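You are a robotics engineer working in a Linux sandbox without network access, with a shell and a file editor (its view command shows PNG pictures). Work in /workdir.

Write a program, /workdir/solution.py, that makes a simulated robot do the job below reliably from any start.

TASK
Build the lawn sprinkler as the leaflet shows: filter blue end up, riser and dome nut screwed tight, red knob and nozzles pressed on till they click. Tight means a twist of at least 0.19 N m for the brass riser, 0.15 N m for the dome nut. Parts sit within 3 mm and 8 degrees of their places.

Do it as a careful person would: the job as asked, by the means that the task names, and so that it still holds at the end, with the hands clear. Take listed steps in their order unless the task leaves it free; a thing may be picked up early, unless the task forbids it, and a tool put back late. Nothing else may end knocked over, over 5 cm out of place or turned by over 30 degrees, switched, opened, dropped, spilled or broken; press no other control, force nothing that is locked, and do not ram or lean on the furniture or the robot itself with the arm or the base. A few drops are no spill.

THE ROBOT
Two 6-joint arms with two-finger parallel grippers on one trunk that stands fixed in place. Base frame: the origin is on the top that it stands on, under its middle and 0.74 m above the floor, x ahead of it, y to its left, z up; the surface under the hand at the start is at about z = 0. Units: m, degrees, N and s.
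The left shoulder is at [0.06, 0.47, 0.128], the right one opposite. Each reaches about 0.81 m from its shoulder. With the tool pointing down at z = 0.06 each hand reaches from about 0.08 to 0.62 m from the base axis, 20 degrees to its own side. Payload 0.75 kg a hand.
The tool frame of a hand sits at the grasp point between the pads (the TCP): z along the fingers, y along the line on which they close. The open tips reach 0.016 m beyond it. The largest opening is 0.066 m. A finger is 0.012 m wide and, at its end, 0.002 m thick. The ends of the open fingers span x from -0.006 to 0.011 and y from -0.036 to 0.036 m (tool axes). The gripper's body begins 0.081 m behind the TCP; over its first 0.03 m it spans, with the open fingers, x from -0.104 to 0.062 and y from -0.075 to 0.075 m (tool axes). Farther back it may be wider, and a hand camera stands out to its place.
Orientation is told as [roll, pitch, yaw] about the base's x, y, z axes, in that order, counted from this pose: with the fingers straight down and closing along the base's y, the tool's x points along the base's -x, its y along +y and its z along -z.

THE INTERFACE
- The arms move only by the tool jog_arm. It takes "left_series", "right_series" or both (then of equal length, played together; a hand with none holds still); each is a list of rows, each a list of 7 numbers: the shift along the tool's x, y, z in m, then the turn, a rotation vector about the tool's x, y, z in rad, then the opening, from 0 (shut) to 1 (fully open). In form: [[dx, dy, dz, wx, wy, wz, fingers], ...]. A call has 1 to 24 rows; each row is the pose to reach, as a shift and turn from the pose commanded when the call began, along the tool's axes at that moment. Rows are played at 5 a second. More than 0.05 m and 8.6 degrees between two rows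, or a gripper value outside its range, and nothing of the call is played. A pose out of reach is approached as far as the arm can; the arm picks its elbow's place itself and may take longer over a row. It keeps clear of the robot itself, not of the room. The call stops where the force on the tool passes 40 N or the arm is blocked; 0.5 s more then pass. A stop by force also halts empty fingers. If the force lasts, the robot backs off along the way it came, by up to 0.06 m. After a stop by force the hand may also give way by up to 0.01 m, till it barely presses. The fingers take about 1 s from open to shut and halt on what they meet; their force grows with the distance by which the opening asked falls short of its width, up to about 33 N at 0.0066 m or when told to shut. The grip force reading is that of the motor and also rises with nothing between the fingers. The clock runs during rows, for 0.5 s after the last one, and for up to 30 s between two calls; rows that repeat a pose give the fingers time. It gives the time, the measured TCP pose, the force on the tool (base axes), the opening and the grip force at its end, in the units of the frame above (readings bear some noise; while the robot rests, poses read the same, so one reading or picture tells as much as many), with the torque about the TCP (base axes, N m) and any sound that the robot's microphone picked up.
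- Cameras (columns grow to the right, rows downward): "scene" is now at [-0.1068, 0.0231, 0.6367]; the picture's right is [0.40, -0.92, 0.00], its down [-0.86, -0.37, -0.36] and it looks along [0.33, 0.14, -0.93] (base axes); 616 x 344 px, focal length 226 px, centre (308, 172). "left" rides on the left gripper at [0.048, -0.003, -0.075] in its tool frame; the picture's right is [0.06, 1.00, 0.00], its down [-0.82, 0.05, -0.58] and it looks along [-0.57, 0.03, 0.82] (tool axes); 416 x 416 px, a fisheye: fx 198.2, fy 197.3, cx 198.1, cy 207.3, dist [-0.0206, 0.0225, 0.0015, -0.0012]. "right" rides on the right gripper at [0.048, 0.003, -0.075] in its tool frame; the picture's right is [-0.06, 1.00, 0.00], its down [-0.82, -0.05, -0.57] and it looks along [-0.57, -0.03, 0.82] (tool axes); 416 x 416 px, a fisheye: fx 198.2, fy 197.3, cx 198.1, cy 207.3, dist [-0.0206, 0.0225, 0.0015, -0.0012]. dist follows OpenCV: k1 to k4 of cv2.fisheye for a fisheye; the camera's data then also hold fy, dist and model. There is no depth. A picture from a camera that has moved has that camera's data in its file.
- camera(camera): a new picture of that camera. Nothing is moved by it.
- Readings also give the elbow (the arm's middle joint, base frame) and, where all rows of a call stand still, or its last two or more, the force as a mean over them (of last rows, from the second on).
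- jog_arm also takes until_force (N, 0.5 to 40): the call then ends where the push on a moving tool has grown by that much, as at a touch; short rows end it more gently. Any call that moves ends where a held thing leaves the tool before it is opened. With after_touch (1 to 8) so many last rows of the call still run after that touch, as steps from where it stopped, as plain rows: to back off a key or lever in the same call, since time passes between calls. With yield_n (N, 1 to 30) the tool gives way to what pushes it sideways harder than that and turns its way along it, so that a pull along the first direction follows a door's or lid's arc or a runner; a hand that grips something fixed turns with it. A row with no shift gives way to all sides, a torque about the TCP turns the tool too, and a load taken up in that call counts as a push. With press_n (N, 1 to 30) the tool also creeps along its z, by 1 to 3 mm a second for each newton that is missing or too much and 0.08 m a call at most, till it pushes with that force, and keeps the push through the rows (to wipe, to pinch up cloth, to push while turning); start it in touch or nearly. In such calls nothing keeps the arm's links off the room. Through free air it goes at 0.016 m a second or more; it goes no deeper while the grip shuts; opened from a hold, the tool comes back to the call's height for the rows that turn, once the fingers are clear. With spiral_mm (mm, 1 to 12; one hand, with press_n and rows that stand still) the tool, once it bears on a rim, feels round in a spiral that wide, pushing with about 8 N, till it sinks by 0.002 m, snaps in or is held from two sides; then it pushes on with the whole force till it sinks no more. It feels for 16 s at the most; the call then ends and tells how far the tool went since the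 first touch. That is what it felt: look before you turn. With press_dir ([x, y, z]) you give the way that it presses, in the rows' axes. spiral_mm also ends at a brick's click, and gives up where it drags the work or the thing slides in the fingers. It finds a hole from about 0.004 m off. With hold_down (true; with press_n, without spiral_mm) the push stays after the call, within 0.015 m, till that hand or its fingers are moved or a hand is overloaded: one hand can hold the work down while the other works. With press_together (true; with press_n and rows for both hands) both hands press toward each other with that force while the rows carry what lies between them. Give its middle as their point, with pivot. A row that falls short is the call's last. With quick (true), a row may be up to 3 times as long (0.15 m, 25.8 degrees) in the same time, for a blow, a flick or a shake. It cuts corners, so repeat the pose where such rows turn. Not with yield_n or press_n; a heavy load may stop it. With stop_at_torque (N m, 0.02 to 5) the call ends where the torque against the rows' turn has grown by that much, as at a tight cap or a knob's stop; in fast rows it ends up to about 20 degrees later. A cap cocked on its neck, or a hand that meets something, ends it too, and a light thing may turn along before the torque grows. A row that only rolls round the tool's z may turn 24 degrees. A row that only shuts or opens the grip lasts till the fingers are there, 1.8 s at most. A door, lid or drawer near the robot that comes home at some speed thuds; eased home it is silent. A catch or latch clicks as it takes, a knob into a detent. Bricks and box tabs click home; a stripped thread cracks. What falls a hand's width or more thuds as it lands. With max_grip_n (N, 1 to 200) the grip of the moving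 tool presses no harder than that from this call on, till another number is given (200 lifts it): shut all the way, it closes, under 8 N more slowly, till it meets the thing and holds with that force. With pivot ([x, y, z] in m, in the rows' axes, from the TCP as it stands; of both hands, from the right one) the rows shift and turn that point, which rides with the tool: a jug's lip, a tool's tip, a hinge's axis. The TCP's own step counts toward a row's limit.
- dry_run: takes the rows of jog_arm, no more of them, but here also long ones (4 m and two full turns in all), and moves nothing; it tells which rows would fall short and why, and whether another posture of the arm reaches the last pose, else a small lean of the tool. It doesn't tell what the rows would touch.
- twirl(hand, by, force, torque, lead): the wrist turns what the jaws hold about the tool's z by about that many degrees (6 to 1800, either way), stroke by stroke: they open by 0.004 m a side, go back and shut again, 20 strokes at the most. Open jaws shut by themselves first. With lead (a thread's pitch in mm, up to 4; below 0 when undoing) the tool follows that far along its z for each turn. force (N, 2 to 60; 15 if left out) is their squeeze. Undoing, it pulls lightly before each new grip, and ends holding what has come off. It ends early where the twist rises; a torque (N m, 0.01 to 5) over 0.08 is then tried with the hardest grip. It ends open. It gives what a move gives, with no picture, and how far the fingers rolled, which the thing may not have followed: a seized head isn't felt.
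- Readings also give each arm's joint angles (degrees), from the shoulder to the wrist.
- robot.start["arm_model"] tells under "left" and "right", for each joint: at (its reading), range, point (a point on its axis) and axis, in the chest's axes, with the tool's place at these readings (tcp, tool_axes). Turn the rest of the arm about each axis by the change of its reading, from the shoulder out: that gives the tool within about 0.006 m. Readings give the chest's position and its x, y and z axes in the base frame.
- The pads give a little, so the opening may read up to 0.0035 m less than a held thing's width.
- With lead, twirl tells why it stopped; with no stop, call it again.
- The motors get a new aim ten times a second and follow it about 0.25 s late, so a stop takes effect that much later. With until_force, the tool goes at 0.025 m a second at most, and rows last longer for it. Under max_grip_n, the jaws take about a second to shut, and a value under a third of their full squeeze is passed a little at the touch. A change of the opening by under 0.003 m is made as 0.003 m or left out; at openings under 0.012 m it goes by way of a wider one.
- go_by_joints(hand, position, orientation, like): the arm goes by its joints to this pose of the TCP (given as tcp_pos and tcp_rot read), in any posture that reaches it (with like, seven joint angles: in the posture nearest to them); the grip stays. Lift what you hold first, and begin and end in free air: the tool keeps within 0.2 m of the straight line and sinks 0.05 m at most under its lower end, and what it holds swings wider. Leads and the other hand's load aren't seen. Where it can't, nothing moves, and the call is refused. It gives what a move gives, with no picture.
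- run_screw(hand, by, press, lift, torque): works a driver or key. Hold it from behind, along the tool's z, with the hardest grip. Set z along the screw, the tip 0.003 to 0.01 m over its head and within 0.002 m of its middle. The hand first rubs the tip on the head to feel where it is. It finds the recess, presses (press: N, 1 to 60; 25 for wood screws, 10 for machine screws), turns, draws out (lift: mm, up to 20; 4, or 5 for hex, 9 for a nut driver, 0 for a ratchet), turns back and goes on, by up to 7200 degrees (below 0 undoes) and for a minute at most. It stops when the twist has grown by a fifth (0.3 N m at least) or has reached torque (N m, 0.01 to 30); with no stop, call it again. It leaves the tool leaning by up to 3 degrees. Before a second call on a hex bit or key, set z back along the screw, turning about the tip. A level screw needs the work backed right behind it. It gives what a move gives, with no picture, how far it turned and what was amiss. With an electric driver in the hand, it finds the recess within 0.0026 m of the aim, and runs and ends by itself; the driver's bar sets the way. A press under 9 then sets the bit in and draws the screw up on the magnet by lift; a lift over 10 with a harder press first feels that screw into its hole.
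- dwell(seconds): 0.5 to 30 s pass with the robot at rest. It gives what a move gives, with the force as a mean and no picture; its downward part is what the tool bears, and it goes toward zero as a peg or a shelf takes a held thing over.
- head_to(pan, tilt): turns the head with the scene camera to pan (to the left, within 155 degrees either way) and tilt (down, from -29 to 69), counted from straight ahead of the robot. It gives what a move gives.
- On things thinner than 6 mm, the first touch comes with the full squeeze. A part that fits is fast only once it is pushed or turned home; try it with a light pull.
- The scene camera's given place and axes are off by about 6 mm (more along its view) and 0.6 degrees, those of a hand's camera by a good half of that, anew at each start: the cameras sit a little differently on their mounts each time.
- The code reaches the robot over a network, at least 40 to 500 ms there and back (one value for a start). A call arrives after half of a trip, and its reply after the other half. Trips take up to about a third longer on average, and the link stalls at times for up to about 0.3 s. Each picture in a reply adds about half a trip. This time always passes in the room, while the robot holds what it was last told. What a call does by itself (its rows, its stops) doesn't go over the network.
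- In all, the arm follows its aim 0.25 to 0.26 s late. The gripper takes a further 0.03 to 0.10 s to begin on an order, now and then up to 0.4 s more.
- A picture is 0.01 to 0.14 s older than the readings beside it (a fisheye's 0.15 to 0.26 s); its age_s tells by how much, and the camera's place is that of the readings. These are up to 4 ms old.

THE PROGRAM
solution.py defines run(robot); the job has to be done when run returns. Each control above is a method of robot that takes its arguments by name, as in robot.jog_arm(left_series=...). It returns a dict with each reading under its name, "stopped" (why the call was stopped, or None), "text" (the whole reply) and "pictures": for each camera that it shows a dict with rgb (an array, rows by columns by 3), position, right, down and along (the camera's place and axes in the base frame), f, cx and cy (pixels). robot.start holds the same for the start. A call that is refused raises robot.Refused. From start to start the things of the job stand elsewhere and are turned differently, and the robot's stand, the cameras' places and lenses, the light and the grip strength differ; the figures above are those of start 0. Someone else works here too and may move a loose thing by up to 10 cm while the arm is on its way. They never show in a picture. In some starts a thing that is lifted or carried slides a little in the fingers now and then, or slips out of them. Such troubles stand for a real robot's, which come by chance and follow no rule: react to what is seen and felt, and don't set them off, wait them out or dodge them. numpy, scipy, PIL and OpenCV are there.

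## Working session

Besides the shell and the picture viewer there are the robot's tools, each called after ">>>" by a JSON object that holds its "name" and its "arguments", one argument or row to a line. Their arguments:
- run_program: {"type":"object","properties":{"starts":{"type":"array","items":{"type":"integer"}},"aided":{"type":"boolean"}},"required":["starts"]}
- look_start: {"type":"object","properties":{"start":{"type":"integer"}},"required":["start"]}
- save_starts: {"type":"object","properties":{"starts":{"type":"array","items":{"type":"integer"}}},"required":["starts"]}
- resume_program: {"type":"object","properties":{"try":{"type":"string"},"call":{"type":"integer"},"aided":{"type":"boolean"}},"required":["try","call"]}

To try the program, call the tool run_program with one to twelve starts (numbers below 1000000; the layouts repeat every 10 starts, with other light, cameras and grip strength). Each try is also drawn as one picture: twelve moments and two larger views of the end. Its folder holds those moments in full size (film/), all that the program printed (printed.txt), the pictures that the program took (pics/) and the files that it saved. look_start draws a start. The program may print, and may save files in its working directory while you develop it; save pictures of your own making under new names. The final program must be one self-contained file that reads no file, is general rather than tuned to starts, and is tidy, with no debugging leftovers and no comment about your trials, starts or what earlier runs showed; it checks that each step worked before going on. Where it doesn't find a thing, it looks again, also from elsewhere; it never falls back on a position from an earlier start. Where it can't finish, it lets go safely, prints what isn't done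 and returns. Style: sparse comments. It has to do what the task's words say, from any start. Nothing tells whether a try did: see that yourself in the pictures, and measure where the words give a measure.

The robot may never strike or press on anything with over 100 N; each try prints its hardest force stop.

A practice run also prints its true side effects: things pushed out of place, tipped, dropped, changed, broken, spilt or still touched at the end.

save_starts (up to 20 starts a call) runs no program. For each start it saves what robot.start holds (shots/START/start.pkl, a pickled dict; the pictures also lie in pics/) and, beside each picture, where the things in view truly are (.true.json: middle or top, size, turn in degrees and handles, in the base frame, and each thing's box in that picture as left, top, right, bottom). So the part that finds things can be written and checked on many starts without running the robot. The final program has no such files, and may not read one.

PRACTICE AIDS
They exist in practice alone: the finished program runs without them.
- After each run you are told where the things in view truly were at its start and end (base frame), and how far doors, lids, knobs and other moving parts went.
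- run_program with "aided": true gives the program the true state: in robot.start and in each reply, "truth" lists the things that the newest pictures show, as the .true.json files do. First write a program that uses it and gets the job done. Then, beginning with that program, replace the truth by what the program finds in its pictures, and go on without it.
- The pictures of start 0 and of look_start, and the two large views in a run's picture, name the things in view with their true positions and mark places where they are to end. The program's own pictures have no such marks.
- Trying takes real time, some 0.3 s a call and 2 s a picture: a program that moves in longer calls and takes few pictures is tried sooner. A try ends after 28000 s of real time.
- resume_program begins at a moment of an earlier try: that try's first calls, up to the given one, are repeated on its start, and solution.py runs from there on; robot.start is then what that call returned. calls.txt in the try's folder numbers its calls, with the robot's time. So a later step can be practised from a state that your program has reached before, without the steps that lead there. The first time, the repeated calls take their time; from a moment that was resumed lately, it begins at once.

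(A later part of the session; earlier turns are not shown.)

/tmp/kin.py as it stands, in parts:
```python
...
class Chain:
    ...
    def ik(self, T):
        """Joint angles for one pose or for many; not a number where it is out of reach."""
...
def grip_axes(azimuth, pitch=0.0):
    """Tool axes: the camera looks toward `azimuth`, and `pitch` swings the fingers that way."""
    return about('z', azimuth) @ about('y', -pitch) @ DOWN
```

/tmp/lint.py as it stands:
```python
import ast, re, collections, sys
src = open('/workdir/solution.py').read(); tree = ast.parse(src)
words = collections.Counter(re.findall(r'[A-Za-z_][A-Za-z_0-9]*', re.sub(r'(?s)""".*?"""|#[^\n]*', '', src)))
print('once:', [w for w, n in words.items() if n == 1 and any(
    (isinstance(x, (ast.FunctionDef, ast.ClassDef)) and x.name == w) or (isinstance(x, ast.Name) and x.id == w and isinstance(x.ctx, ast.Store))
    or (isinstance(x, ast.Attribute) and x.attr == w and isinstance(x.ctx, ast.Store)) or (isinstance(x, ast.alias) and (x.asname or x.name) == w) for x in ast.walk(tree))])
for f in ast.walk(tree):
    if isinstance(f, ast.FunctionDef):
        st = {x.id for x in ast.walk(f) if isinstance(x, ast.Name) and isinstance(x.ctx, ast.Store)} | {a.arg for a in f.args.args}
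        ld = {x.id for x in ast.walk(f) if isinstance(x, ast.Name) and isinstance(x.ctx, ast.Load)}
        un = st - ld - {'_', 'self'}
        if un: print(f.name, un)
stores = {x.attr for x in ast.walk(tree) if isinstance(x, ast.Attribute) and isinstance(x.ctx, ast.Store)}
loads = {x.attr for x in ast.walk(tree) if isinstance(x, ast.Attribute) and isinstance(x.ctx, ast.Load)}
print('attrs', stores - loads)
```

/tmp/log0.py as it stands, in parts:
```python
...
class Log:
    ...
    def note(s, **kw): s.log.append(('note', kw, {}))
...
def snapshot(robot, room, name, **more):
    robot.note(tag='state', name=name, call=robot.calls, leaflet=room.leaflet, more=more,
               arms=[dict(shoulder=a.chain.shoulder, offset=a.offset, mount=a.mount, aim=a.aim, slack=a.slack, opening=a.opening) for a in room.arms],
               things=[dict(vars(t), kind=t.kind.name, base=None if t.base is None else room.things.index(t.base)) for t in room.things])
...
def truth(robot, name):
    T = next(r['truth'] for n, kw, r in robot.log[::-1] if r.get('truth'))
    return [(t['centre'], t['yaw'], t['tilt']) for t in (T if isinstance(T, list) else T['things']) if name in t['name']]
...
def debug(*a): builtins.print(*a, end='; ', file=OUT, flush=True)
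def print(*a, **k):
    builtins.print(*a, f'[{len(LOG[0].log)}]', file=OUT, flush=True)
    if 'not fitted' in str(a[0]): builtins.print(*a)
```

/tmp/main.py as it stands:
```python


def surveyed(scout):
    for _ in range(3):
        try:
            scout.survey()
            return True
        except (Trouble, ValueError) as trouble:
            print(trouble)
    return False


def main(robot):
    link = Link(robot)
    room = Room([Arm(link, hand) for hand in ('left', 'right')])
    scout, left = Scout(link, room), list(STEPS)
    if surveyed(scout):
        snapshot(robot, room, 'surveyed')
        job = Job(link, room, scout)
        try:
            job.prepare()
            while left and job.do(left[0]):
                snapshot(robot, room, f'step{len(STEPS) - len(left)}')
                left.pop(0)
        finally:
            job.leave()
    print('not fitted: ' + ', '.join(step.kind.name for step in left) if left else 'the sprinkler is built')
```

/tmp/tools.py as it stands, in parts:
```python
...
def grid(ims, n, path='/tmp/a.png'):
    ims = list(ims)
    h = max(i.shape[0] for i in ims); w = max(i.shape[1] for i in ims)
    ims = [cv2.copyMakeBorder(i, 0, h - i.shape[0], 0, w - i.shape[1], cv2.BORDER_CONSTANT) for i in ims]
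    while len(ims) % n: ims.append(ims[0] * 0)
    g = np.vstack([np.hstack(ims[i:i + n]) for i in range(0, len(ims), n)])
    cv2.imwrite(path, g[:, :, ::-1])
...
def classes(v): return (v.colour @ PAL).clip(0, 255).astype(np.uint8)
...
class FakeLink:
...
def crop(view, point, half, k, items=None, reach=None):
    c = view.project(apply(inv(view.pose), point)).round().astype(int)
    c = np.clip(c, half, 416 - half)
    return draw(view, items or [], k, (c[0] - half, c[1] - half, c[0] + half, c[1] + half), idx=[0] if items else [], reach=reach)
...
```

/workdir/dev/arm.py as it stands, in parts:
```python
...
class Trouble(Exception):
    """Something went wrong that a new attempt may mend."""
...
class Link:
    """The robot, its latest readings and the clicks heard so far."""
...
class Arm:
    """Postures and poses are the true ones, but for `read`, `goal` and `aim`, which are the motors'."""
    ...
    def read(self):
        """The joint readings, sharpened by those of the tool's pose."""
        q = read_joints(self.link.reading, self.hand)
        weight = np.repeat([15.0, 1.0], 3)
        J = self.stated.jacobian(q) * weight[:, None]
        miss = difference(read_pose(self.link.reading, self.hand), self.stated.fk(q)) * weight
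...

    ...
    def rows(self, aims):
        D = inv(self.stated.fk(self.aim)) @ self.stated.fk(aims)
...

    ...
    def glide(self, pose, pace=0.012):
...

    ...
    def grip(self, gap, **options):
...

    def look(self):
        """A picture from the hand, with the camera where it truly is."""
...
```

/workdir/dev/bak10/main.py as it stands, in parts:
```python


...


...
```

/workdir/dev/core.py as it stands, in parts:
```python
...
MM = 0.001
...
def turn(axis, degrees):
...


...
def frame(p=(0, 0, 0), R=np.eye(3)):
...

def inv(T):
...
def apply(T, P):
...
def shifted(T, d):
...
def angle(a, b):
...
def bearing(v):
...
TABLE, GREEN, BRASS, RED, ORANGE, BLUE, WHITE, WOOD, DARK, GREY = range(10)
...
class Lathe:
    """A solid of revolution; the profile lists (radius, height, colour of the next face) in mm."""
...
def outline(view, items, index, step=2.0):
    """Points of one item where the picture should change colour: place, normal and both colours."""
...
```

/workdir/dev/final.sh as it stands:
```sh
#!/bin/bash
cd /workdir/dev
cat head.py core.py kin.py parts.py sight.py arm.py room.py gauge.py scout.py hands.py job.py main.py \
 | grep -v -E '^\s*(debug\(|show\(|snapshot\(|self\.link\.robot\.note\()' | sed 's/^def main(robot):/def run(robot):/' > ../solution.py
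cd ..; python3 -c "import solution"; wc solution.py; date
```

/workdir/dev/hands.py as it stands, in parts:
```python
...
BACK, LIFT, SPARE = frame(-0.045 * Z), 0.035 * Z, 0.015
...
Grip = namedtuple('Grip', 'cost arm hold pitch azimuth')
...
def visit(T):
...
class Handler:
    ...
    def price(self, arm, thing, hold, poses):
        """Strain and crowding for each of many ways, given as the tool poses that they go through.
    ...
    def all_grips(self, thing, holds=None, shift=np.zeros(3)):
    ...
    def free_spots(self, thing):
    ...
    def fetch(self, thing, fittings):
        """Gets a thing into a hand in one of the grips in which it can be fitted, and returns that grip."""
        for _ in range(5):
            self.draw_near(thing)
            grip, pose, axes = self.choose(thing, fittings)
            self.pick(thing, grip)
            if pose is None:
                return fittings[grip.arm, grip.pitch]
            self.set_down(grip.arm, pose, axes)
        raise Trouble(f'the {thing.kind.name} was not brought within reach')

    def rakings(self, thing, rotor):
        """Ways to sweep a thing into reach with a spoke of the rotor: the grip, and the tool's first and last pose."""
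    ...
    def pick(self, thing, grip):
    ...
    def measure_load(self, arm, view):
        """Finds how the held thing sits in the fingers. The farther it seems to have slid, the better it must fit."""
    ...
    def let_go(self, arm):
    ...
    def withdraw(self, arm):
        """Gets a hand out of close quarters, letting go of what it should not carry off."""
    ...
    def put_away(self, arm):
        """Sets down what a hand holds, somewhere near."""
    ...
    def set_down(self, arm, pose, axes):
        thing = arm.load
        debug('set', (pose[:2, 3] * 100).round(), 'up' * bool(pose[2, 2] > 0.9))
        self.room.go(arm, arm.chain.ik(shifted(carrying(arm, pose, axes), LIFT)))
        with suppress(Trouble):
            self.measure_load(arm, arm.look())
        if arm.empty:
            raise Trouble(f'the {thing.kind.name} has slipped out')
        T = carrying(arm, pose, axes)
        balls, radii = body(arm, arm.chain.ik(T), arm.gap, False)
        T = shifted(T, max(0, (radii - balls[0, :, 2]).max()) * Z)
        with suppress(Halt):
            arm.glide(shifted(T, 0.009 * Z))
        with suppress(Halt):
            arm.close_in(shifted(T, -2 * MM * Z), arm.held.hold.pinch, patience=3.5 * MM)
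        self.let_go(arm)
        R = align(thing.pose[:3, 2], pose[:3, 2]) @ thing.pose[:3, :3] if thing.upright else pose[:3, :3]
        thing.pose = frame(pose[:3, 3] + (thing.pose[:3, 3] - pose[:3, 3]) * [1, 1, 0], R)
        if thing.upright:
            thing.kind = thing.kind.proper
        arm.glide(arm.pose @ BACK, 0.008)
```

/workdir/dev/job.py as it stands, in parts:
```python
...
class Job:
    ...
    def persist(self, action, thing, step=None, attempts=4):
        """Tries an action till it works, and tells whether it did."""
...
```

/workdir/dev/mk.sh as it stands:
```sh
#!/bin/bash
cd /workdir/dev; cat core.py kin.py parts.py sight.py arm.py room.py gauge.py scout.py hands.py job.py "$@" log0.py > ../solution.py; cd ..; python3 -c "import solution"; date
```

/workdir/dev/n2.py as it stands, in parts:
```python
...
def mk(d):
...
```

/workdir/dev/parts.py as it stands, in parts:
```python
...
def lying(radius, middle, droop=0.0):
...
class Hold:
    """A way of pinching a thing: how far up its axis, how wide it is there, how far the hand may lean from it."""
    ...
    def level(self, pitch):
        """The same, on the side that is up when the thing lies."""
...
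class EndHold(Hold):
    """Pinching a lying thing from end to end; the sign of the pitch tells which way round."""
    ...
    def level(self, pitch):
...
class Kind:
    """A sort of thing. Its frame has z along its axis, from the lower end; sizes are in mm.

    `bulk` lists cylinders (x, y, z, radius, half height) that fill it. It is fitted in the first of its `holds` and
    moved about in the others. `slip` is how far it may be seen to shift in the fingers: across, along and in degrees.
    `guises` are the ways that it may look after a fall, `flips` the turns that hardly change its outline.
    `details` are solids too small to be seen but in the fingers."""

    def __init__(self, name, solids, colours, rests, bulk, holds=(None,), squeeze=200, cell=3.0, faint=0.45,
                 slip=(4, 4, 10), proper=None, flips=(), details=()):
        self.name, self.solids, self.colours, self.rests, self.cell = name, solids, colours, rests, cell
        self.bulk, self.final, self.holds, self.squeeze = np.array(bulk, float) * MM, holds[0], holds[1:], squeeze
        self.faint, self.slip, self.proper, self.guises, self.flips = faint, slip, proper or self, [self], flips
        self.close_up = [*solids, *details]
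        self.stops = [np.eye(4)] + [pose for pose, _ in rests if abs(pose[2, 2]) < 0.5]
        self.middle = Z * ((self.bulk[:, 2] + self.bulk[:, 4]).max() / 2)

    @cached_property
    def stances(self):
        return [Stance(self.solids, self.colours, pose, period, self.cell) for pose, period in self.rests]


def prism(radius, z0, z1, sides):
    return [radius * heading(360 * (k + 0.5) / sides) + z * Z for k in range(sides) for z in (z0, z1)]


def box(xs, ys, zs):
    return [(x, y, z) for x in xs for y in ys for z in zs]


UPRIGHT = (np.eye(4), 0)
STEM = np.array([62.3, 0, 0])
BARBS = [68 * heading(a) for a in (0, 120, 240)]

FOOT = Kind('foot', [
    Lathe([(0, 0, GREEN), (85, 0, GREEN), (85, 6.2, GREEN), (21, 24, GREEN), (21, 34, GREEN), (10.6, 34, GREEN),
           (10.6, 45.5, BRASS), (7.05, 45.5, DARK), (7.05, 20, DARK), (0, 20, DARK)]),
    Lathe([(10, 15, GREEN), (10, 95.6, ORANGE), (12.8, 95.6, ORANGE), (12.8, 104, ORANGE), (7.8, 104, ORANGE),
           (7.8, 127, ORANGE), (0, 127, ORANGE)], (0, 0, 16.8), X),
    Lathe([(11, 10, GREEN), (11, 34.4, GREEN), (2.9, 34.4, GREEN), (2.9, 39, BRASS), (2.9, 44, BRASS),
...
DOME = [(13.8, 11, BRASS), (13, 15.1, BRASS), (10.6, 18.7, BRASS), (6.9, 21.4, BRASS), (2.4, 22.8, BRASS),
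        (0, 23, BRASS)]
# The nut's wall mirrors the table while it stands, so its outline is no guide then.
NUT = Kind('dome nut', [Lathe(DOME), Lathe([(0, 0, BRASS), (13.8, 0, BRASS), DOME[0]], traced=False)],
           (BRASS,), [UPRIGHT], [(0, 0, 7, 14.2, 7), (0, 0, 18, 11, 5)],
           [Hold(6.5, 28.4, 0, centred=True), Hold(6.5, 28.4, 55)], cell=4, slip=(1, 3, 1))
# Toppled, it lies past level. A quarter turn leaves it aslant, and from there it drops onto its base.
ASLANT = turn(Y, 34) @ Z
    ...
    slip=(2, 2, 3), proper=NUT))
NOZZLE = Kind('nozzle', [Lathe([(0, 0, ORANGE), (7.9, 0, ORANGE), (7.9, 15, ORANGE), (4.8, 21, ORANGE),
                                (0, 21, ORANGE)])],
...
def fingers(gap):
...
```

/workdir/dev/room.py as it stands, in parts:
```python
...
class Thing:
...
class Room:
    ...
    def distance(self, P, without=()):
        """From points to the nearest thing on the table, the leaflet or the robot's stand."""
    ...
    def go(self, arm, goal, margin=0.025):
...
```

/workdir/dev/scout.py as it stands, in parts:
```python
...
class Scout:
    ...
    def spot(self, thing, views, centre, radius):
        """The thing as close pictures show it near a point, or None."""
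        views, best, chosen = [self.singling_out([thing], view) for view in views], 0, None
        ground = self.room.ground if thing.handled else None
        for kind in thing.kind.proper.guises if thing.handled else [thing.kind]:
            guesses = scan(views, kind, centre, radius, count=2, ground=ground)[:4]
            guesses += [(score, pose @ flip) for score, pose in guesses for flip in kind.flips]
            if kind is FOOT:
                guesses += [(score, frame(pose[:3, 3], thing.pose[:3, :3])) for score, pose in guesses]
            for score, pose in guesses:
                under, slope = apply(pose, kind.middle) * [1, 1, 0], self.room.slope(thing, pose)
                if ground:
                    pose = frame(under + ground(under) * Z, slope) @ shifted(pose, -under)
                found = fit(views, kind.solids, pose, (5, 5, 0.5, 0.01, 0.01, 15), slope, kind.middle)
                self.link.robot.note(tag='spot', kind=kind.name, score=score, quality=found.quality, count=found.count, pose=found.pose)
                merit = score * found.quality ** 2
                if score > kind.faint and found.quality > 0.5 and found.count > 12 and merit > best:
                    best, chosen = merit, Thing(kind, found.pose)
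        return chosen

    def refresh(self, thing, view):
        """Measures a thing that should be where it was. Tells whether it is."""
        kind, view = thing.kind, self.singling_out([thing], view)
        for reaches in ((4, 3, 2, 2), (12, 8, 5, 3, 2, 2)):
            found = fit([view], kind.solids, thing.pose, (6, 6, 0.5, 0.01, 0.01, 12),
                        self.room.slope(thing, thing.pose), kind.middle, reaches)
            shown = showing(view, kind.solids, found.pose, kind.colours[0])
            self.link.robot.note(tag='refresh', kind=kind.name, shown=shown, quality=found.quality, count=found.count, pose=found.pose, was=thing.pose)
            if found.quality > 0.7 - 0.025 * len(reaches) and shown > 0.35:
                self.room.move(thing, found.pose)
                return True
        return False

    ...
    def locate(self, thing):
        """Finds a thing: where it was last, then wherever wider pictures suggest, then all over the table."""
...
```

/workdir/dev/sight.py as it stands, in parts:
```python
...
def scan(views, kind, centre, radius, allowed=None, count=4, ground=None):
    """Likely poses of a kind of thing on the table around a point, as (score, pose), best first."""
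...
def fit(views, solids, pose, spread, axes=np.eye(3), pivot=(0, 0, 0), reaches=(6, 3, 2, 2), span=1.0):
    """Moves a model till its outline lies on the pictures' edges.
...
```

```bash
cd /workdir/dev; export PYTHONPATH=$PYTHONPATH:.; mkdir -p bak12; cp core.py kin.py parts.py sight.py arm.py room.py gauge.py scout.py hands.py job.py main.py bak12/; cat ed.py; cat > /tmp/e.py <<'E'
import re
def sub(f, a, b):
    s = open(f).read(); assert s.count(a) == 1, (f, a, s.count(a)); open(f, 'w').write(s.replace(a, b))
sub('parts.py', '''    `guises` are the ways that it may look after a fall, `flips` the turns that hardly change its outline.
    `details` are solids too small to be seen but in the fingers."""

''', '''    `flips` are the turns that hardly change its outline, `details` solids too small to be seen but in the fingers.
    Once it has been handled, it is looked for as its `fallen` kind. `wobble` is how far it may tilt where it lies."""

    wobble = 0.01

''')
sub('parts.py', '''self.faint, self.slip, self.proper, self.guises, self.flips = faint, slip, proper or self, [self], flips''',
 '''self.faint, self.slip, self.proper, self.fallen, self.flips = faint, slip, proper or self, self, flips''')
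sub('parts.py', '''for pose, period in self.rests]

''', '''for pose, period in self.rests]

    def doubles(self, pose):
        return [pose @ flip for flip in self.flips]

    def play(self, pose):
        """How far it may be tilted about either level axis, in degrees."""
        return [0.01 if pose[2, 2] > 0.9 else self.wobble] * 2


class Tumbler(Kind):
    """A round thing that may lie at any tilt, and whose colour does not tell which way it points."""

    wobble = 15

    def doubles(self, pose):
        middle = apply(pose, self.middle)
        return [frame(middle, turn(Z, a)) @ shifted(pose, -middle) for a in range(45, 360, 45)]

''')
s = open('parts.py').read()
a, b = s.index('# Toppled, it lies past level.'), s.index("NOZZLE = Kind(")
s = s[:a] + '''NUT.fallen = Tumbler(
    'dome nut', [Lathe([(0, 0, DARK), (3.6, 0, BRASS), (14, 0, BRASS), (14, 11, BRASS)] + DOME[1:])], (BRASS,),
    [UPRIGHT, (lying(13.9, 9.2), 360), (lying(13.9, 9.2, 55), 360)], [(0, 0, 11.5, 14.2, 11.5)],
    [NUT.final, Hold(6.5, 28.4, 140), EndHold(23)], cell=4, proper=NUT)
''' + s[b:]
s = s.replace("# The nut's wall mirrors the table while it stands, so its outline is no guide then.", "# The nut's wall mirrors the table while it stands, so its outline is no exact guide then.")
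open('parts.py', 'w').write(s)
s = open('scout.py').read()
a, b = s.index("        for kind in thing.kind.proper.guises"), s.index("        return chosen")
s = s[:a] + '''        kind = thing.kind.fallen if thing.handled else thing.kind
        guesses = scan(views, kind, centre, radius, count=2, ground=ground)[:4]
        guesses += [(score, double) for score, pose in guesses for double in kind.doubles(pose)]
        if kind is FOOT:
            guesses += [(score, frame(pose[:3, 3], thing.pose[:3, :3])) for score, pose in guesses]
        for score, pose in guesses:
            under, slope = apply(pose, kind.middle) * [1, 1, 0], self.room.slope(thing, pose)
            if ground:
                pose = frame(under + ground(under) * Z, slope) @ shifted(pose, -under)
            found = fit(views, kind.solids, pose, (5, 5, 0.5, *kind.play(pose), 15), slope, kind.middle)
            self.link.robot.note(tag='spot', kind=kind.name, score=score, quality=found.quality, count=found.count, pose=found.pose)
            merit = score * found.quality ** 2
            if score > kind.faint and found.quality > 0.5 and found.count > 12 and merit > best:
                best, chosen = merit, Thing(kind.proper if pose[2, 2] > 0.9 else kind, found.pose)
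''' + s[b:]
s = s.replace("thing.pose, (6, 6, 0.5, 0.01, 0.01, 12),", "thing.pose, (6, 6, 0.5, *kind.play(thing.pose), 12),")
open('scout.py', 'w').write(s)
sub('hands.py', '''            self.set_down(grip.arm, pose, axes)
        raise Trouble(f'the {thing.kind.name} was not brought''', '''            self.set_down(grip.arm, pose, axes)
            if thing.kind is not thing.kind.proper:
                self.scout.locate(thing)
        raise Trouble(f'the {thing.kind.name} was not brought''')
sub('hands.py', '''        if thing.upright:
            thing.kind = thing.kind.proper
''', '')
E
python3 /tmp/e.py; grep -n "\.kind is\|\.kind in\|proper" *.py | grep -E '^(scout|hands|job|room|gauge|arm)\.py'
cat > n3.py <<'E'
from n2 import *
class R:
    things = []
    def ground(s, P): return 0 * np.asarray(P)[..., 0]
    def slope(s, t, p): return np.eye(3)
sc = Scout(FakeLink([(0, 0, 0)]), R()); bad = 0
for a, b in pairs:
    t = Thing(NUT, None); t.handled = True; c = np.array(a['truth']['centre']); t0 = time.time()
    f = sc.spot(t, [mk(a), mk(b)], c, 0.04)
    tilt = angle(f.pose[:3, 2], Z) if f else -99
    if abs(tilt - a['truth']['tilt']) > 12:
        bad += 1; print(a['dir'], a['i'], a['truth']['tilt'], round(tilt), f'{time.time()-t0:.1f}')
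print(bad, len(pairs))
E
python3 n3.py
```

```text
def sub(f, a, b, n=1):
    s = open(f).read(); assert a in s, (f, a); open(f, 'w').write(s.replace(a, b, n))
def between(f, a, b, new):
    """replaces from the start of a up to the start of b"""
    s = open(f).read(); i = s.index(a); j = s.index(b, i + 1) if b else len(s); open(f, 'w').write(s[:i] + new + s[j:])
arm.py:48:    @property
arm.py:57:    @property
arm.py:61:    @property
arm.py:65:    @property
arm.py:70:    @property
arm.py:74:    @property
arm.py:78:    @property
arm.py:82:    @property
hands.py:136:            if thing.kind is not thing.kind.proper:
hands.py:208:        rotor = next(t for t in self.room.things if t.kind is ROTOR)
hands.py:283:        if arm.load and (arm.load.base or arm.load.kind is FOOT or arm.empty):
job.py:29:        return next(t for t in self.room.things if t.kind is step.base)
job.py:39:        over = shifted(T, (step.mouth - step.seat[2] + (20 if step.kind is RISER else 10)) * MM * Z)
job.py:71:        things = [rotor] + [t for t in self.room.things if t.base is rotor and t.kind is NOZZLE and t.fitted]
job.py:124:        seat = shifted(seat, outward @ (trial - 2.6 * MM * X * (step.kind is NOZZLE)))
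job.py:285:        if step.kind is NOZZLE and not thing.base:
job.py:376:            if thing.kind in (NUT, NOZZLE):
job.py:382:        loose = [t for t in self.room.things if t.kind.proper is step.kind and not t.fitted]
room.py:25:    @property
room.py:29:    @property
scout.py:52:                if other.kind is FOOT or other.kind.colours[0] == things[0].kind.colours[0]:
scout.py:73:                best, chosen = merit, Thing(kind.proper if pose[2, 2] > 0.9 else kind, found.pose)
052_start110 360 90 74 1.1
052_start110 494 153 79 0.9
052_start110 510 153 86 0.9
052_start110 522 153 70 0.9
052_start110 525 153 103 0.9
052_start110 528 153 71 1.0
052_start110 531 153 90 1.0
052_start110 536 153 88 1.0
8 155
```

```bash
cd /workdir/dev; export PYTHONPATH=$PYTHONPATH:.; cat > n4.py <<'E'
from n2 import *
K = NUT.fallen; ims = []; rows = [[], [], []]
for a, b in pairs:
    if a['truth']['tilt'] < 120: continue
    views = [mk(a), mk(b)]; c = np.array(a['truth']['centre'])
    g = scan(views, K, c, 0.04, count=2)[:4]
    print(a['i'], a['truth']['centre'], [(round(s, 2), round(angle(p[:3, 2], Z))) for s, p in g])
    res = []
    for az in range(0, 360, 30):
        p = frame(apply(g[0][1], K.middle) * [1, 1, 0], turn(Z, az)) @ lying(13.9, 9.2, 60)
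        res.append(fit(views, K.solids, p, (5, 5, 0.5, 15, 15, 15), np.eye(3), K.middle))
    print([(round(r.quality, 2), round(angle(r.pose[:3, 2], Z)), round(bearing(r.pose[:3, 2]))) for r in sorted(res, key=lambda r: -r.quality)[:4]])
    r = max(res, key=lambda r: r.quality); v = views[0]
    rows[0].append(crop(v, c, 24, 4, [(K.solids, inv(v.pose) @ r.pose)], 2))
    w = copy(v); w.rgb = classes(v); rows[1].append(crop(w, c, 24, 4))
grid(rows[0] + rows[1], len(rows[0]))
E
python3 n4.py
```

```text
494 [0.326, 0.11, 0.012] [(np.float64(0.55), 90), (np.float64(0.55), 145), (np.float64(0.52), 0), (np.float64(0.51), 90)]
[(0.58, 151, -159), (0.58, 153, -140), (0.57, 152, -139), (0.56, 147, -17)]
510 [0.326, 0.11, 0.012] [(np.float64(0.93), 145), (np.float64(0.93), 90), (np.float64(0.9), 0), (np.float64(0.47), 90)]
[(0.71, 152, 174), (0.71, 150, -170), (0.7, 149, -178), (0.7, 149, -172)]
522 [0.326, 0.11, 0.012] [(np.float64(0.97), 0), (np.float64(0.91), 90), (np.float64(0.9), 145), (np.float64(0.55), 90)]
[(0.72, 147, -158), (0.71, 148, -159), (0.71, 147, -158), (0.71, 147, -158)]
525 [0.326, 0.11, 0.012] [(np.float64(0.96), 0), (np.float64(0.91), 145), (np.float64(0.91), 90), (np.float64(0.43), 145)]
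[(0.77, 147, -161), (0.77, 147, -163), (0.77, 147, -165), (0.77, 147, -165)]
528 [0.326, 0.11, 0.012] [(np.float64(0.96), 0), (np.float64(0.91), 145), (np.float64(0.9), 90), (np.float64(0.43), 145)]
[(0.77, 147, -159), (0.76, 146, -161), (0.75, 146, -161), (0.75, 146, -163)]
531 [0.326, 0.11, 0.012] [(np.float64(0.97), 0), (np.float64(0.95), 90), (np.float64(0.92), 145), (np.float64(0.55), 90)]
[(0.78, 145, -160), (0.78, 146, -156), (0.77, 144, -164), (0.76, 146, -152)]
536 [0.326, 0.11, 0.012] [(np.float64(0.97), 0), (np.float64(0.95), 90), (np.float64(0.91), 145), (np.float64(0.53), 90)]
[(0.78, 146, -165), (0.77, 146, -169), (0.77, 145, -162), (0.77, 146, -157)]
```

View /tmp/a.png

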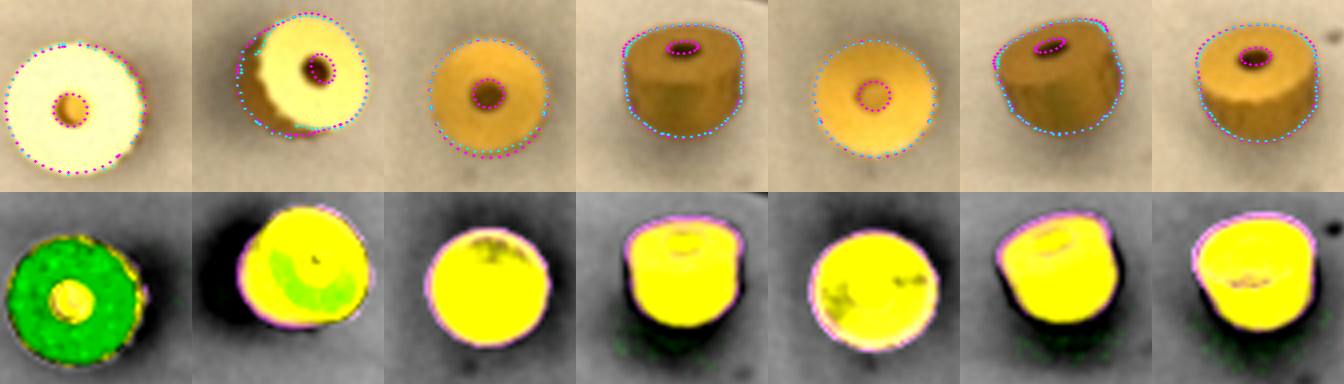

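```bash
cd /workdir/dev; export PYTHONPATH=$PYTHONPATH:.; python3 - <<'E'
from ed import *
sub('parts.py', "[Lathe([(0, 0, DARK), (3.6, 0, BRASS), (14, 0, BRASS), (14, 11, BRASS)] + DOME[1:])], (BRASS,),", "[Lathe([(0, 0, BRASS), (14, 0, BRASS), (14, 11, BRASS)] + DOME[1:])], (BRASS,),")
E
python3 n3.py; cat > n5.py <<'E'
from n2 import *
# refresh on toppled nuts, from the pose that the nearest pair gave
class R:
    things = []
    def ground(s, P): return 0 * np.asarray(P)[..., 0]
    def slope(s, t, p): return np.eye(3)
    def move(s, t, p): t.pose = p
sc = Scout(FakeLink([(0, 0, 0)]), R()); n = ok = 0
for d in D:
    if d['truth']['tilt'] < 45 or d['tag'] not in ('refresh', 'pregrasp'): continue
    P = [(a, b) for a, b in pairs if a['dir'] == d['dir'] and a['truth'] == d['truth']]
    if not P: continue
    t = Thing(NUT, None); t.handled = True; c = np.array(d['truth']['centre'])
    f = sc.spot(t, [mk(x) for x in P[0]], c, 0.04); was = f.pose
    r = sc.refresh(f, mk(d)); n += 1; ok += r
    print(d['dir'], d['i'], d['tag'], d['truth']['tilt'], r, round(angle(f.pose[:3, 2], Z)), round(angle(f.pose[:3, 2], was[:3, 2])), ((f.middle - c) / MM).round(1))
print(ok, n)
E
python3 n5.py
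```

```text
052_start101 594 90 78 0.9
052_start107 316 90 139 1.0
052_start107 326 90 142 1.1
052_start110 360 90 74 0.9
4 155
052_start101 371 refresh 84 True 86 5 [-1.4 -0.5 -0.3]
052_start101 375 refresh 84 True 86 4 [-1.3 -0.6 -0.5]
052_start101 471 refresh 90 True 80 14 [-0.4  0.   0.1]
052_start101 488 refresh 90 True 91 3 [-1.5 -0.1  0.4]
052_start101 493 refresh 90 True 89 4 [-1.7 -0.2 -0.3]
052_start101 550 refresh 90 True 89 1 [-1.1 -0.1 -0.5]
052_start101 555 refresh 90 True 91 2 [-0.8  0.  -0.5]
052_start107 274 refresh 84 True 84 1 [-1.  -1.4 -0.4]
052_start107 279 refresh 84 True 84 1 [-0.7 -1.3 -0.5]
052_start110 287 refresh 84 True 80 9 [ 1.9 -3.  -2.3]
052_start110 291 refresh 84 True 85 3 [ 1.2 -3.5 -2.6]
052_start110 320 refresh 90 True 88 8 [ 0.5 -3.4 -3.1]
052_start110 324 refresh 90 True 90 8 [ 0.9 -3.3 -2.8]
052_start110 382 refresh 90 True 89 3 [ 2.5 -1.7 -2.4]
052_start110 386 refresh 90 True 90 3 [ 3.1 -1.9 -2.6]
052_start110 444 refresh 90 True 91 0 [ 2.9 -2.  -2.3]
052_start110 449 refresh 90 True 91 0 [ 2.9 -1.9 -2.5]
052_start110 467 refresh 90 True 91 1 [ 3.2 -1.9 -2.4]
052_start110 472 refresh 90 True 91 1 [ 2.7 -1.8 -2.6]
052_start114 297 refresh 84 True 85 3 [-0.4  0.7 -0.5]
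052_start114 301 refresh 84 True 82 5 [ 0.   0.8 -0.1]
052_start114 319 refresh 84 True 84 3 [-0.5  0.6 -0.6]
052_start114 323 refresh 84 True 85 3 [-0.3  0.7 -0.3]
052_start114 416 refresh 90 True 90 1 [ 0.   0.2 -0.1]
052_start114 422 refresh 90 True 88 3 [ 0.5 -0.  -0.5]
052_start114 440 refresh 90 True 91 1 [0.  0.1 0.1]
052_start114 446 refresh 90 True 90 2 [ 0.2  0.1 -0.2]
27 27
```

```bash
cd /workdir/dev; cat > r3.py <<'E'


def topple(job, nut, by):
    H, room = job.hands, job.room
    grips = [g for g in H.all_grips(nut) if abs(g.pitch) >= 45]
    grip = min(grips, key=lambda g: g.cost); H.pick(nut, grip); arm = grip.arm
    best = None
    for _ in range(600):
        spot = H.free_spots(nut); p = spot[room.random.integers(len(spot))]
        if room.distance(p[None], [nut])[0] < 0.05: continue
        az = room.random.uniform(0, 360)
        pitch = grip.pitch - (by if grip.pitch >= 0 else -by)
        R = grip_axes(az, pitch); T = frame(p + 0.035 * Z - R @ grip.hold.pinch, R)
        c = H.price(arm, nut, grip.hold, visit(T[None]))[0]
        if c < 4: best = T; break
    room.go(arm, arm.chain.ik(shifted(best, LIFT))); arm.glide(best); H.let_go(arm); H.withdraw(arm)


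def main(robot):
    link = Link(robot)
    room = Room([Arm(link, hand) for hand in ('left', 'right')])
    scout = Scout(link, room)
    surveyed(scout); snapshot(robot, room, 'surveyed')
    job = Job(link, room, scout); H = job.hands
    nut = next(t for t in room.things if t.kind is NUT)
    for n in range(4):
        try:
            topple(job, nut, (95, 108)[n % 2])
            scout.locate(nut)
            t = truth(robot, 'nut')[0]
            debug('FOUND', round(angle(nut.pose[:3, 2], Z)), 'true tilt', t[2], 'off', ((nut.middle - t[0]) / MM).round())
            arm = room.arms[n % 2]
            def act():
                H.fetch(nut, {(arm, 0): Grip(0, arm, NUT.final, 0, 0)})
                H.measure_load(arm, arm.look())
                debug('HELD true tilt', truth(robot, 'nut')[0][2])
                H.put_away(arm)
            print('round', n, job.persist(act, nut, None, 6))
        except Exception as e:
            print(repr(e))
            for arm in room.arms:
                if arm.load: H.let_go(arm)
                H.withdraw(arm)
            scout.locate(nut)
E
./mk.sh main.py r3.py
```

```text
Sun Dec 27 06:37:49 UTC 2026
```

>>> {"name": "run_program", "arguments": {
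  "starts": [101,107,110,114],
  "aided": true
}}

```text
start 101: the program ran to its end; ended at 801 s after 388 calls; force stops 0; side effects: none; picture: runs/053_start101/film.png
truly, at the start (base frame, m): sprinkler foot middle [0.347, 0.125, 0.023], turned 134.0 degrees; water filter middle [0.439, -0.097, 0.018], turned 47.0 degrees; nylon bush middle [0.17, -0.082, 0.018], turned 35.0 degrees; nylon bush middle [0.211, -0.054, 0.018], turned 35.0 degrees; sprinkler rotor middle [0.52, 0.339, 0.016], turned 32.0 degrees; brass riser middle [0.547, 0.035, 0.013], turned -88.0 degrees; spray nozzle middle [0.483, 0.183, 0.008], turned 161.0 degrees; spray nozzle middle [0.479, -0.01, 0.008], turned 53.0 degrees; spray nozzle middle [0.596, 0.22, 0.008], turned 158.0 degrees; dome nut middle [0.419, -0.041, 0.012], turned -31.0 degrees; flow knob middle [0.387, -0.13, 0.008], turned -137.0 degrees; leaflet middle [0.223, 0.302, 0.133], turned 58.0 degrees; parts board middle [0.213, -0.052, 0.01], turned 35.0 degrees
truly, at the end (base frame, m): sprinkler foot middle [0.347, 0.125, 0.023], turned 134.0 degrees; water filter middle [0.439, -0.097, 0.018], turned 47.0 degrees; nylon bush middle [0.17, -0.082, 0.018], turned 35.0 degrees; nylon bush middle [0.211, -0.054, 0.018], turned 35.0 degrees; sprinkler rotor middle [0.52, 0.339, 0.016], turned 32.0 degrees; brass riser middle [0.547, 0.035, 0.013], turned -88.0 degrees; spray nozzle middle [0.483, 0.183, 0.008], turned 161.0 degrees; spray nozzle middle [0.479, -0.01, 0.008], turned 53.0 degrees; spray nozzle middle [0.596, 0.22, 0.008], turned 158.0 degrees; dome nut middle [0.413, 0.241, 0.012], turned -129.0 degrees; flow knob middle [0.387, -0.13, 0.008], turned -137.0 degrees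; leaflet middle [0.223, 0.302, 0.133], turned 58.0 degrees; parts board middle [0.213, -0.052, 0.01], turned 35.0 degrees

start 107: the program ran to its end; ended at 942 s after 447 calls; force stops 0; side effects: none; picture: runs/053_start107/film.png
truly, at the start (base frame, m): sprinkler foot middle [0.302, -0.095, 0.023], turned 24.0 degrees; water filter middle [0.163, -0.352, 0.018], turned 169.0 degrees; nylon bush middle [0.219, -0.385, 0.018], turned 84.0 degrees; nylon bush middle [0.225, -0.335, 0.018], turned 84.0 degrees; sprinkler rotor middle [0.068, 0.188, 0.016], turned 74.0 degrees; brass riser middle [0.076, -0.098, 0.013], turned 77.0 degrees; spray nozzle middle [0.219, 0.138, 0.008], turned -140.0 degrees; spray nozzle middle [0.127, 0.073, 0.008], turned 66.0 degrees; spray nozzle middle [0.203, 0.298, 0.008], turned 24.0 degrees; dome nut middle [0.252, -0.472, 0.012], turned 35.0 degrees; flow knob middle [0.299, -0.384, 0.008], turned 164.0 degrees; parts board middle [0.225, -0.333, 0.01], turned 84.0 degrees
truly, at the end (base frame, m): sprinkler foot middle [0.302, -0.095, 0.023], turned 24.0 degrees; water filter middle [0.163, -0.352, 0.018], turned 169.0 degrees; nylon bush middle [0.219, -0.385, 0.018], turned 84.0 degrees; nylon bush middle [0.225, -0.335, 0.018], turned 84.0 degrees; sprinkler rotor middle [0.068, 0.188, 0.016], turned 74.0 degrees; brass riser middle [0.076, -0.098, 0.013], turned 77.0 degrees; spray nozzle middle [0.219, 0.138, 0.008], turned -140.0 degrees; spray nozzle middle [0.127, 0.073, 0.008], turned 66.0 degrees; spray nozzle middle [0.203, 0.298, 0.008], turned 24.0 degrees; dome nut middle [0.206, -0.21, 0.012], turned -134.0 degrees; flow knob middle [0.299, -0.384, 0.008], turned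 164.0 degrees; parts board middle [0.225, -0.333, 0.01], turned 84.0 degrees; leaflet middle [-0.157, -0.066, 0.133], turned 90.0 degrees

start 110: the program ran to its end; ended at 832 s after 386 calls; force stops 0; side effects: none; picture: runs/053_start110/film.png
truly, at the start (base frame, m): sprinkler foot middle [0.157, 0.073, 0.023], turned -90.0 degrees; water filter middle [0.09, -0.241, 0.018], turned -89.0 degrees; nylon bush middle [0.354, -0.164, 0.018], turned 108.0 degrees; nylon bush middle [0.339, -0.117, 0.018], turned 108.0 degrees; sprinkler rotor middle [0.313, 0.336, 0.016], turned -76.0 degrees; brass riser middle [0.03, -0.11, 0.013], turned -17.0 degrees; spray nozzle middle [0.278, 0.195, 0.008], turned -6.0 degrees; spray nozzle middle [0.196, 0.524, 0.008], turned 153.0 degrees; spray nozzle middle [0.201, 0.211, 0.008], turned 16.0 degrees; dome nut middle [0.346, 0.085, 0.012], turned -105.0 degrees; flow knob middle [0.216, -0.259, 0.008], turned -132.0 degrees; parts board middle [0.338, -0.115, 0.01], turned 108.0 degrees
truly, at the end (base frame, m): sprinkler foot middle [0.157, 0.073, 0.023], turned -90.0 degrees; water filter middle [0.09, -0.241, 0.018], turned -89.0 degrees; nylon bush middle [0.354, -0.164, 0.018], turned 108.0 degrees; nylon bush middle [0.339, -0.117, 0.018], turned 108.0 degrees; sprinkler rotor middle [0.313, 0.336, 0.016], turned -76.0 degrees; brass riser middle [0.03, -0.11, 0.013], turned -17.0 degrees; spray nozzle middle [0.278, 0.195, 0.008], turned -6.0 degrees; spray nozzle middle [0.196, 0.524, 0.008], turned 153.0 degrees; spray nozzle middle [0.201, 0.211, 0.008], turned 16.0 degrees; dome nut middle [0.306, 0.103, 0.012], turned -64.0 degrees; flow knob middle [0.216, -0.259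, 0.008], turned -132.0 degrees; parts board middle [0.338, -0.115, 0.01], turned 108.0 degrees

start 114: the program ran to its end; ended at 971 s after 449 calls; force stops 0; side effects: none; picture: runs/053_start114/film.png
truly, at the start (base frame, m): sprinkler foot middle [0.418, 0.098, 0.023], turned 34.0 degrees; water filter middle [0.279, 0.137, 0.007], turned -26.0 degrees; nylon bush middle [0.22, -0.199, 0.018], turned 35.0 degrees; nylon bush middle [0.261, -0.17, 0.018], turned 35.0 degrees; sprinkler rotor middle [0.5, 0.338, 0.016], turned 36.0 degrees; brass riser middle [0.278, -0.008, 0.013], turned -57.0 degrees; spray nozzle middle [0.43, -0.111, 0.008], turned 7.0 degrees; spray nozzle middle [0.658, 0.294, 0.008], turned -145.0 degrees; dome nut middle [0.176, -0.021, 0.012], turned 37.0 degrees; flow knob middle [0.191, 0.107, 0.008], turned -102.0 degrees; parts board middle [0.263, -0.169, 0.01], turned 35.0 degrees
truly, at the end (base frame, m): sprinkler foot middle [0.418, 0.098, 0.023], turned 34.0 degrees; water filter middle [0.279, 0.137, 0.007], turned -26.0 degrees; nylon bush middle [0.22, -0.199, 0.018], turned 35.0 degrees; nylon bush middle [0.261, -0.17, 0.018], turned 35.0 degrees; sprinkler rotor middle [0.5, 0.338, 0.016], turned 36.0 degrees; brass riser middle [0.278, -0.008, 0.013], turned -57.0 degrees; spray nozzle middle [0.43, -0.111, 0.008], turned 7.0 degrees; dome nut middle [0.344, 0.239, 0.012], turned -10.0 degrees; flow knob middle [0.191, 0.107, 0.008], turned -102.0 degrees; parts board middle [0.263, -0.169, 0.01], turned 35.0 degrees
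```

```bash
cd /workdir/runs; for s in 101 107 110 114; do echo "== $s"; cat 053_start$s/printed.txt | tr '\n' ';'; echo; grep -E "FOUND|HELD|take|set" 053_start$s/debug.txt | cut -c1-70 | tr '\n' ';' | sed 's/dome nut //g' | cut -c1-1800; echo; done
```

```text
== 101

left [-0.   -0.27 -0.13  0.78  0.36  1.79] [360.73 107.54] 133.8; righ;take l 45 2.0; TypeError("'NoneType' object is not subscripta;take l 45 2.1; FOUND 130 true tilt 90 off [-8. -2. -3.]; take;take l 55 8.2; set [38. 24.] up; take l 0 0.8; HELD ;take l 45 2.0; TypeError("'NoneType' object is not subscripta;

== 107

left [-0.02  0.1  -0.47  3.22 -0.92  1.12] [ 279.49 -110.2 ] 22.6; rig;take l 45 2.0; TypeError("'NoneType' object is not subscripta;take l 45 2.1; FOUND 71 true tilt 84 off [ 3. -4.  1.]; take ;take l -45 2.0; FOUND 151 true tilt 153 off [ 3. -4.  1.]; ta;

== 110

left [-0.    0.26  0.08  0.66 -1.36 -3.94] [159.66  93.33] -90.7; righ;take l 45 2.0; TypeError("'NoneType' object is not subscripta;take l 45 2.3; FOUND 140 true tilt 153 off [ 1. -2. -1.]; tak;take l 45 2.0; TypeError("'NoneType' object is not subscripta;

== 114

left [-0.01  0.3  -0.16 -0.06  0.8  -0.84] [398.69  86.72] 34.3; right;take l -45 2.0; FOUND 149 true tilt 153 off [-1.  1.  0.]; ta;take r 45 2.1; FOUND 89 true tilt 90 off [-0.  1. -0.]; take ;take l 45 2.0; TypeError("'NoneType' object is not subscripta;
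```

```bash
cd /workdir/runs; for s in 101 107 110 114; do echo "== $s"; tail -n +2 053_start$s/debug.txt | sed 's/dome nut //g; s/TypeError[^;]*;/TE;/g' | tr '\n' ' ' | cut -c1-1500; echo; done
```

```text
== 101
take l 45 2.0; TypeError("'NoneType' object is not subscriptable") [541] take l 45 2.1; FOUND 130 true tilt 90 off [-8. -2. -3.]; take l 140 2.7; the has moved [707] take l 55 8.2; set [38. 24.] up; take l 0 0.8; HELD true tilt 0; set [42. 24.] up; round 2 True [942] take l 45 2.0; TypeError("'NoneType' object is not subscriptable") [965] 

== 107
take l 45 2.0; TypeError("'NoneType' object is not subscriptable") [501] take l 45 2.1; FOUND 71 true tilt 84 off [ 3. -4.  1.]; take l -45 1.2; set [17. 17.] up; take l 0 1.5; HELD true tilt 0; set [17. 17.] up; round 2 True [838] take l -45 2.0; FOUND 151 true tilt 153 off [ 3. -4.  1.]; take r -110 2.2; set [ 21. -22.] ; take r -45 2.1; set [ 17. -18.] up; take r 0 1.4; HELD true tilt 0; set [ 21. -21.] up; round 3 True [1215] 

== 110
take l 45 2.0; TypeError("'NoneType' object is not subscriptable") [513] take l 45 2.3; FOUND 140 true tilt 153 off [ 1. -2. -1.]; take r 110 1.3; set [31.  2.] ; take l 45 1.8; set [31. 10.] up; take l 0 1.0; HELD true tilt 0; set [31. 10.] up; round 2 True [950] take l 45 2.0; TypeError("'NoneType' object is not subscriptable") [972] 

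== 114
take l -45 2.0; FOUND 149 true tilt 153 off [-1.  1.  0.]; take l 110 1.3; set [34. 34.] ; take l 45 1.6; set [38. -7.] up; take r 0 0.9; HELD true tilt 0; set [38. -7.] up; round 1 True [866] take r 45 2.1; FOUND 89 true tilt 90 off [-0.  1. -0.]; take l 55 1.7; set [35. 24.] up; take l 0 0.9; HELD true tilt 0; set [35. 24.] up; round 2 True [1133] take l 45 2.0; TypeError("'NoneType' object is not subscriptable") [1152] 
```

```bash
cd /workdir/dev; export PYTHONPATH=$PYTHONPATH:.; cat moved2.py; cat ../runs/050_start101/printed.txt | head -40; ls ../runs/050_start101 ../runs/050_start101/film; ls ../runs/050_start101/pics | wc -l
```

```text
from tools import *
import sys
NAMES = {'foot': 'foot', 'filter': 'filter', 'rotor': 'rotor', 'riser': 'riser', 'nozzle': 'nozzle', 'nut': 'nut', 'knob': 'knob', 'board': 'board'}
for d in sorted(glob.glob('/workdir/runs/04[2-6]_start*')):
    try: L = pickle.load(open(d + '/log.pkl', 'rb'))
    except Exception: continue
    known = {}; out = []; t = 0; grasps = []; marks = {}; trouble = []
    for j, (n, kw, r) in enumerate(L):
        if n == 'note':
            if kw.get('tag') == 'pregrasp': grasps.append((t, kw['kind'].split()[-1]))
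            if kw.get('tag') == 'state': marks[kw['name']] = int(t)
            continue
        t = r.get('time_s', t) if isinstance(r, dict) else t
        T = r.get('truth') if n in ('camera', 'start') else None
        for th in [] if not T else T if isinstance(T, list) else T['things']:
            c, name = np.array(th['centre']), th['name'].split()[-1]
            if name not in NAMES or c[2] > 0.026: continue
            K = known.setdefault(name, [])
            near = [k for k in K if np.linalg.norm(k[0][:2] - c[:2]) < 0.012]
            if near: near[0][1] = t; continue
            if len(K) >= (3 if name == 'nozzle' else 1) and not any(g[1] == name and g[0] > t - 130 for g in grasps):
                old = min(K, key=lambda k: np.linalg.norm(k[0] - c))
                out.append(f"{name} {int(old[1])}..{int(t)} {np.linalg.norm(old[0] - c) * 100:.0f}cm")
            K.append([c, t])
    print(d[-11:], marks.get('surveyed'), marks.get('step4'), out)
the right camera did not see the foot well enough
the red knob is in place
the filter is in place
the riser is in place
the bush is in place
the rotor is in place
the bush is not where it was
the bush is not where it was
the left arm was held up: stopped in row 12 (left hand): the held thing left the tool; the commanded pose is now the measured one
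the bush is in place
the right arm was held up: stopped in row 4 (right hand): the held thing left the tool; the commanded pose is now the measured one
the right arm was held up: stopped in row 12 (right hand): the held thing left the tool; the commanded pose is now the measured one
the dome nut is not in the fingers
the dome nut is not in the fingers
the dome nut is not in the fingers
no grip on the dome nut was found
no grip on the dome nut was found
no grip on the dome nut was found
the dome nut could not be fitted
not fitted: dome nut, nozzle, nozzle, nozzle
../runs/050_start101:
calls.txt
film
film.png
pics
printed.txt
solution.py

../runs/050_start101/film:
00_0s.png
01_87s.png
02_196s.png
03_364s.png
04_566s.png
05_772s.png
06_1061s.png
07_1527s.png
08_1614s.png
09_1987s.png
10_2233s.png
11_2360s.png
478
```

```bash
cd /workdir/dev; export PYTHONPATH=$PYTHONPATH:.; python3 moved2.py | grep -v '\[\]$'; python3 - <<'E'
import cv2, glob, numpy as np
F = sorted(glob.glob('/workdir/runs/050_start101/film/*.png'))
ims = [cv2.imread(f) for f in F]; print(ims[0].shape)
ims = [cv2.resize(i, None, fx=400/i.shape[1], fy=400/i.shape[1], interpolation=cv2.INTER_AREA) for i in ims]
cv2.imwrite('/tmp/a.png', np.vstack([np.hstack(ims[i:i+4]) for i in (0,4,8)]))
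E
```

```text
042_start25 352 1050 ['nut 1136..1149 8cm']
042_start33 408 1197 ['nut 1522..1536 8cm']
042_start34 405 1026 ['rotor 233..236 5cm']
042_start46 337 1037 ['rotor 888..899 6cm']
043_start47 582 1195 ['foot 94..100 10cm']
044_start57 332 914 ['knob 332..339 5cm']
044_start59 409 1267 ['foot 87..95 7cm']
044_start60 333 887 ['nozzle 1217..1226 7cm']
044_start61 370 1202 ['knob 277..281 5cm']
044_start62 348 987 ['nut 1105..1117 5cm']
045_start69 375 1183 ['nozzle 807..829 10cm']
045_start70 394 1050 ['nozzle 1491..1504 7cm']
046_start76 401 None ['rotor 229..240 7cm']
(400, 640, 3)
```

View /tmp/a.png

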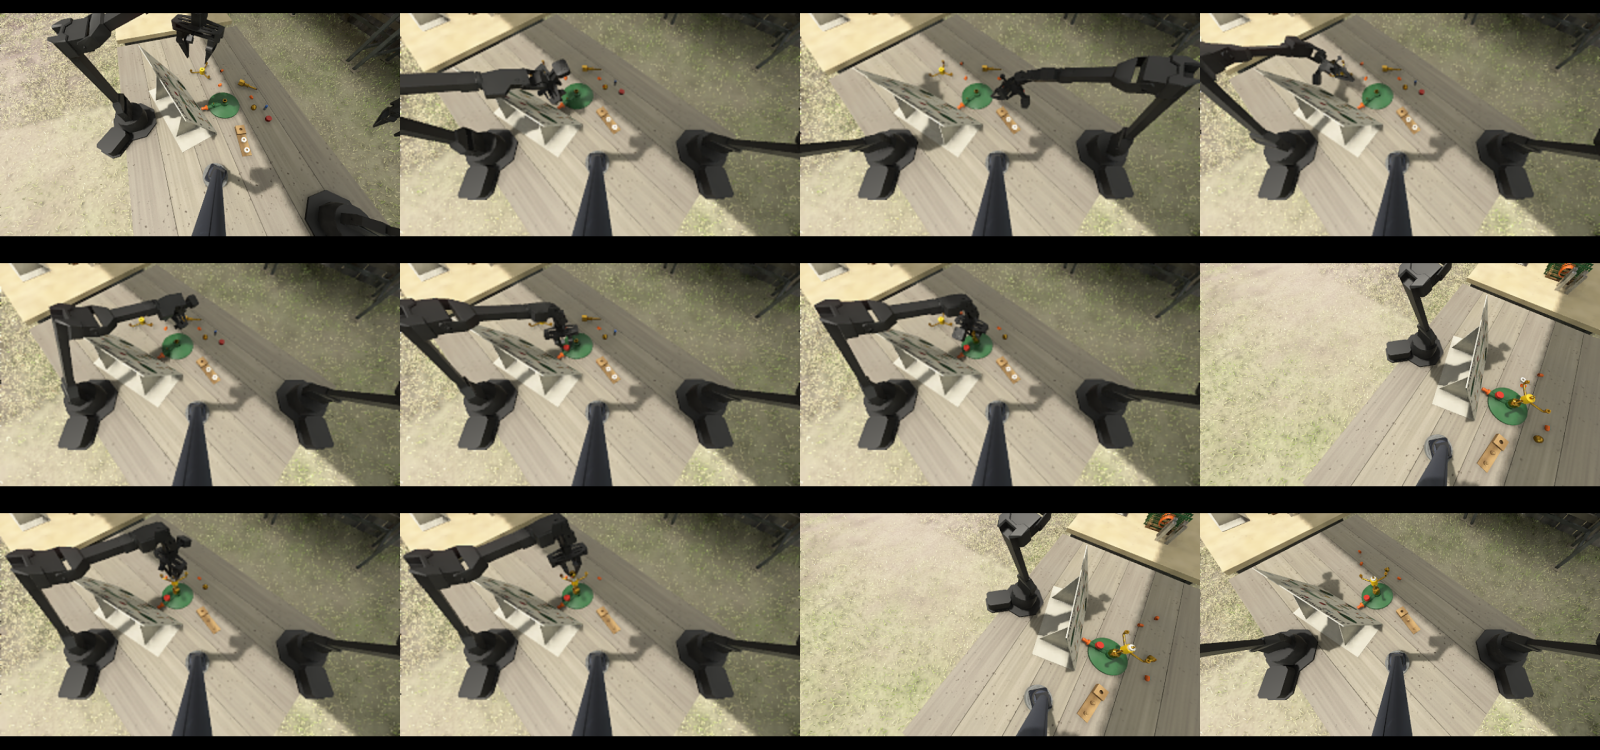

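```bash
cd /workdir/dev; ./final.sh; python3 lint.py; awk 'length>120' ../solution.py; grep -n -E "debug|note\(|truth|snapshot|show\(" ../solution.py | grep -v note_leaflet; cp ../solution.py final_v3.txt
```

```text
  2263  13594 110457 solution.py
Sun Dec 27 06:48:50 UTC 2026
once: []
contour {'o'}
slip_on {'step', 'seat'}
attrs set()
```

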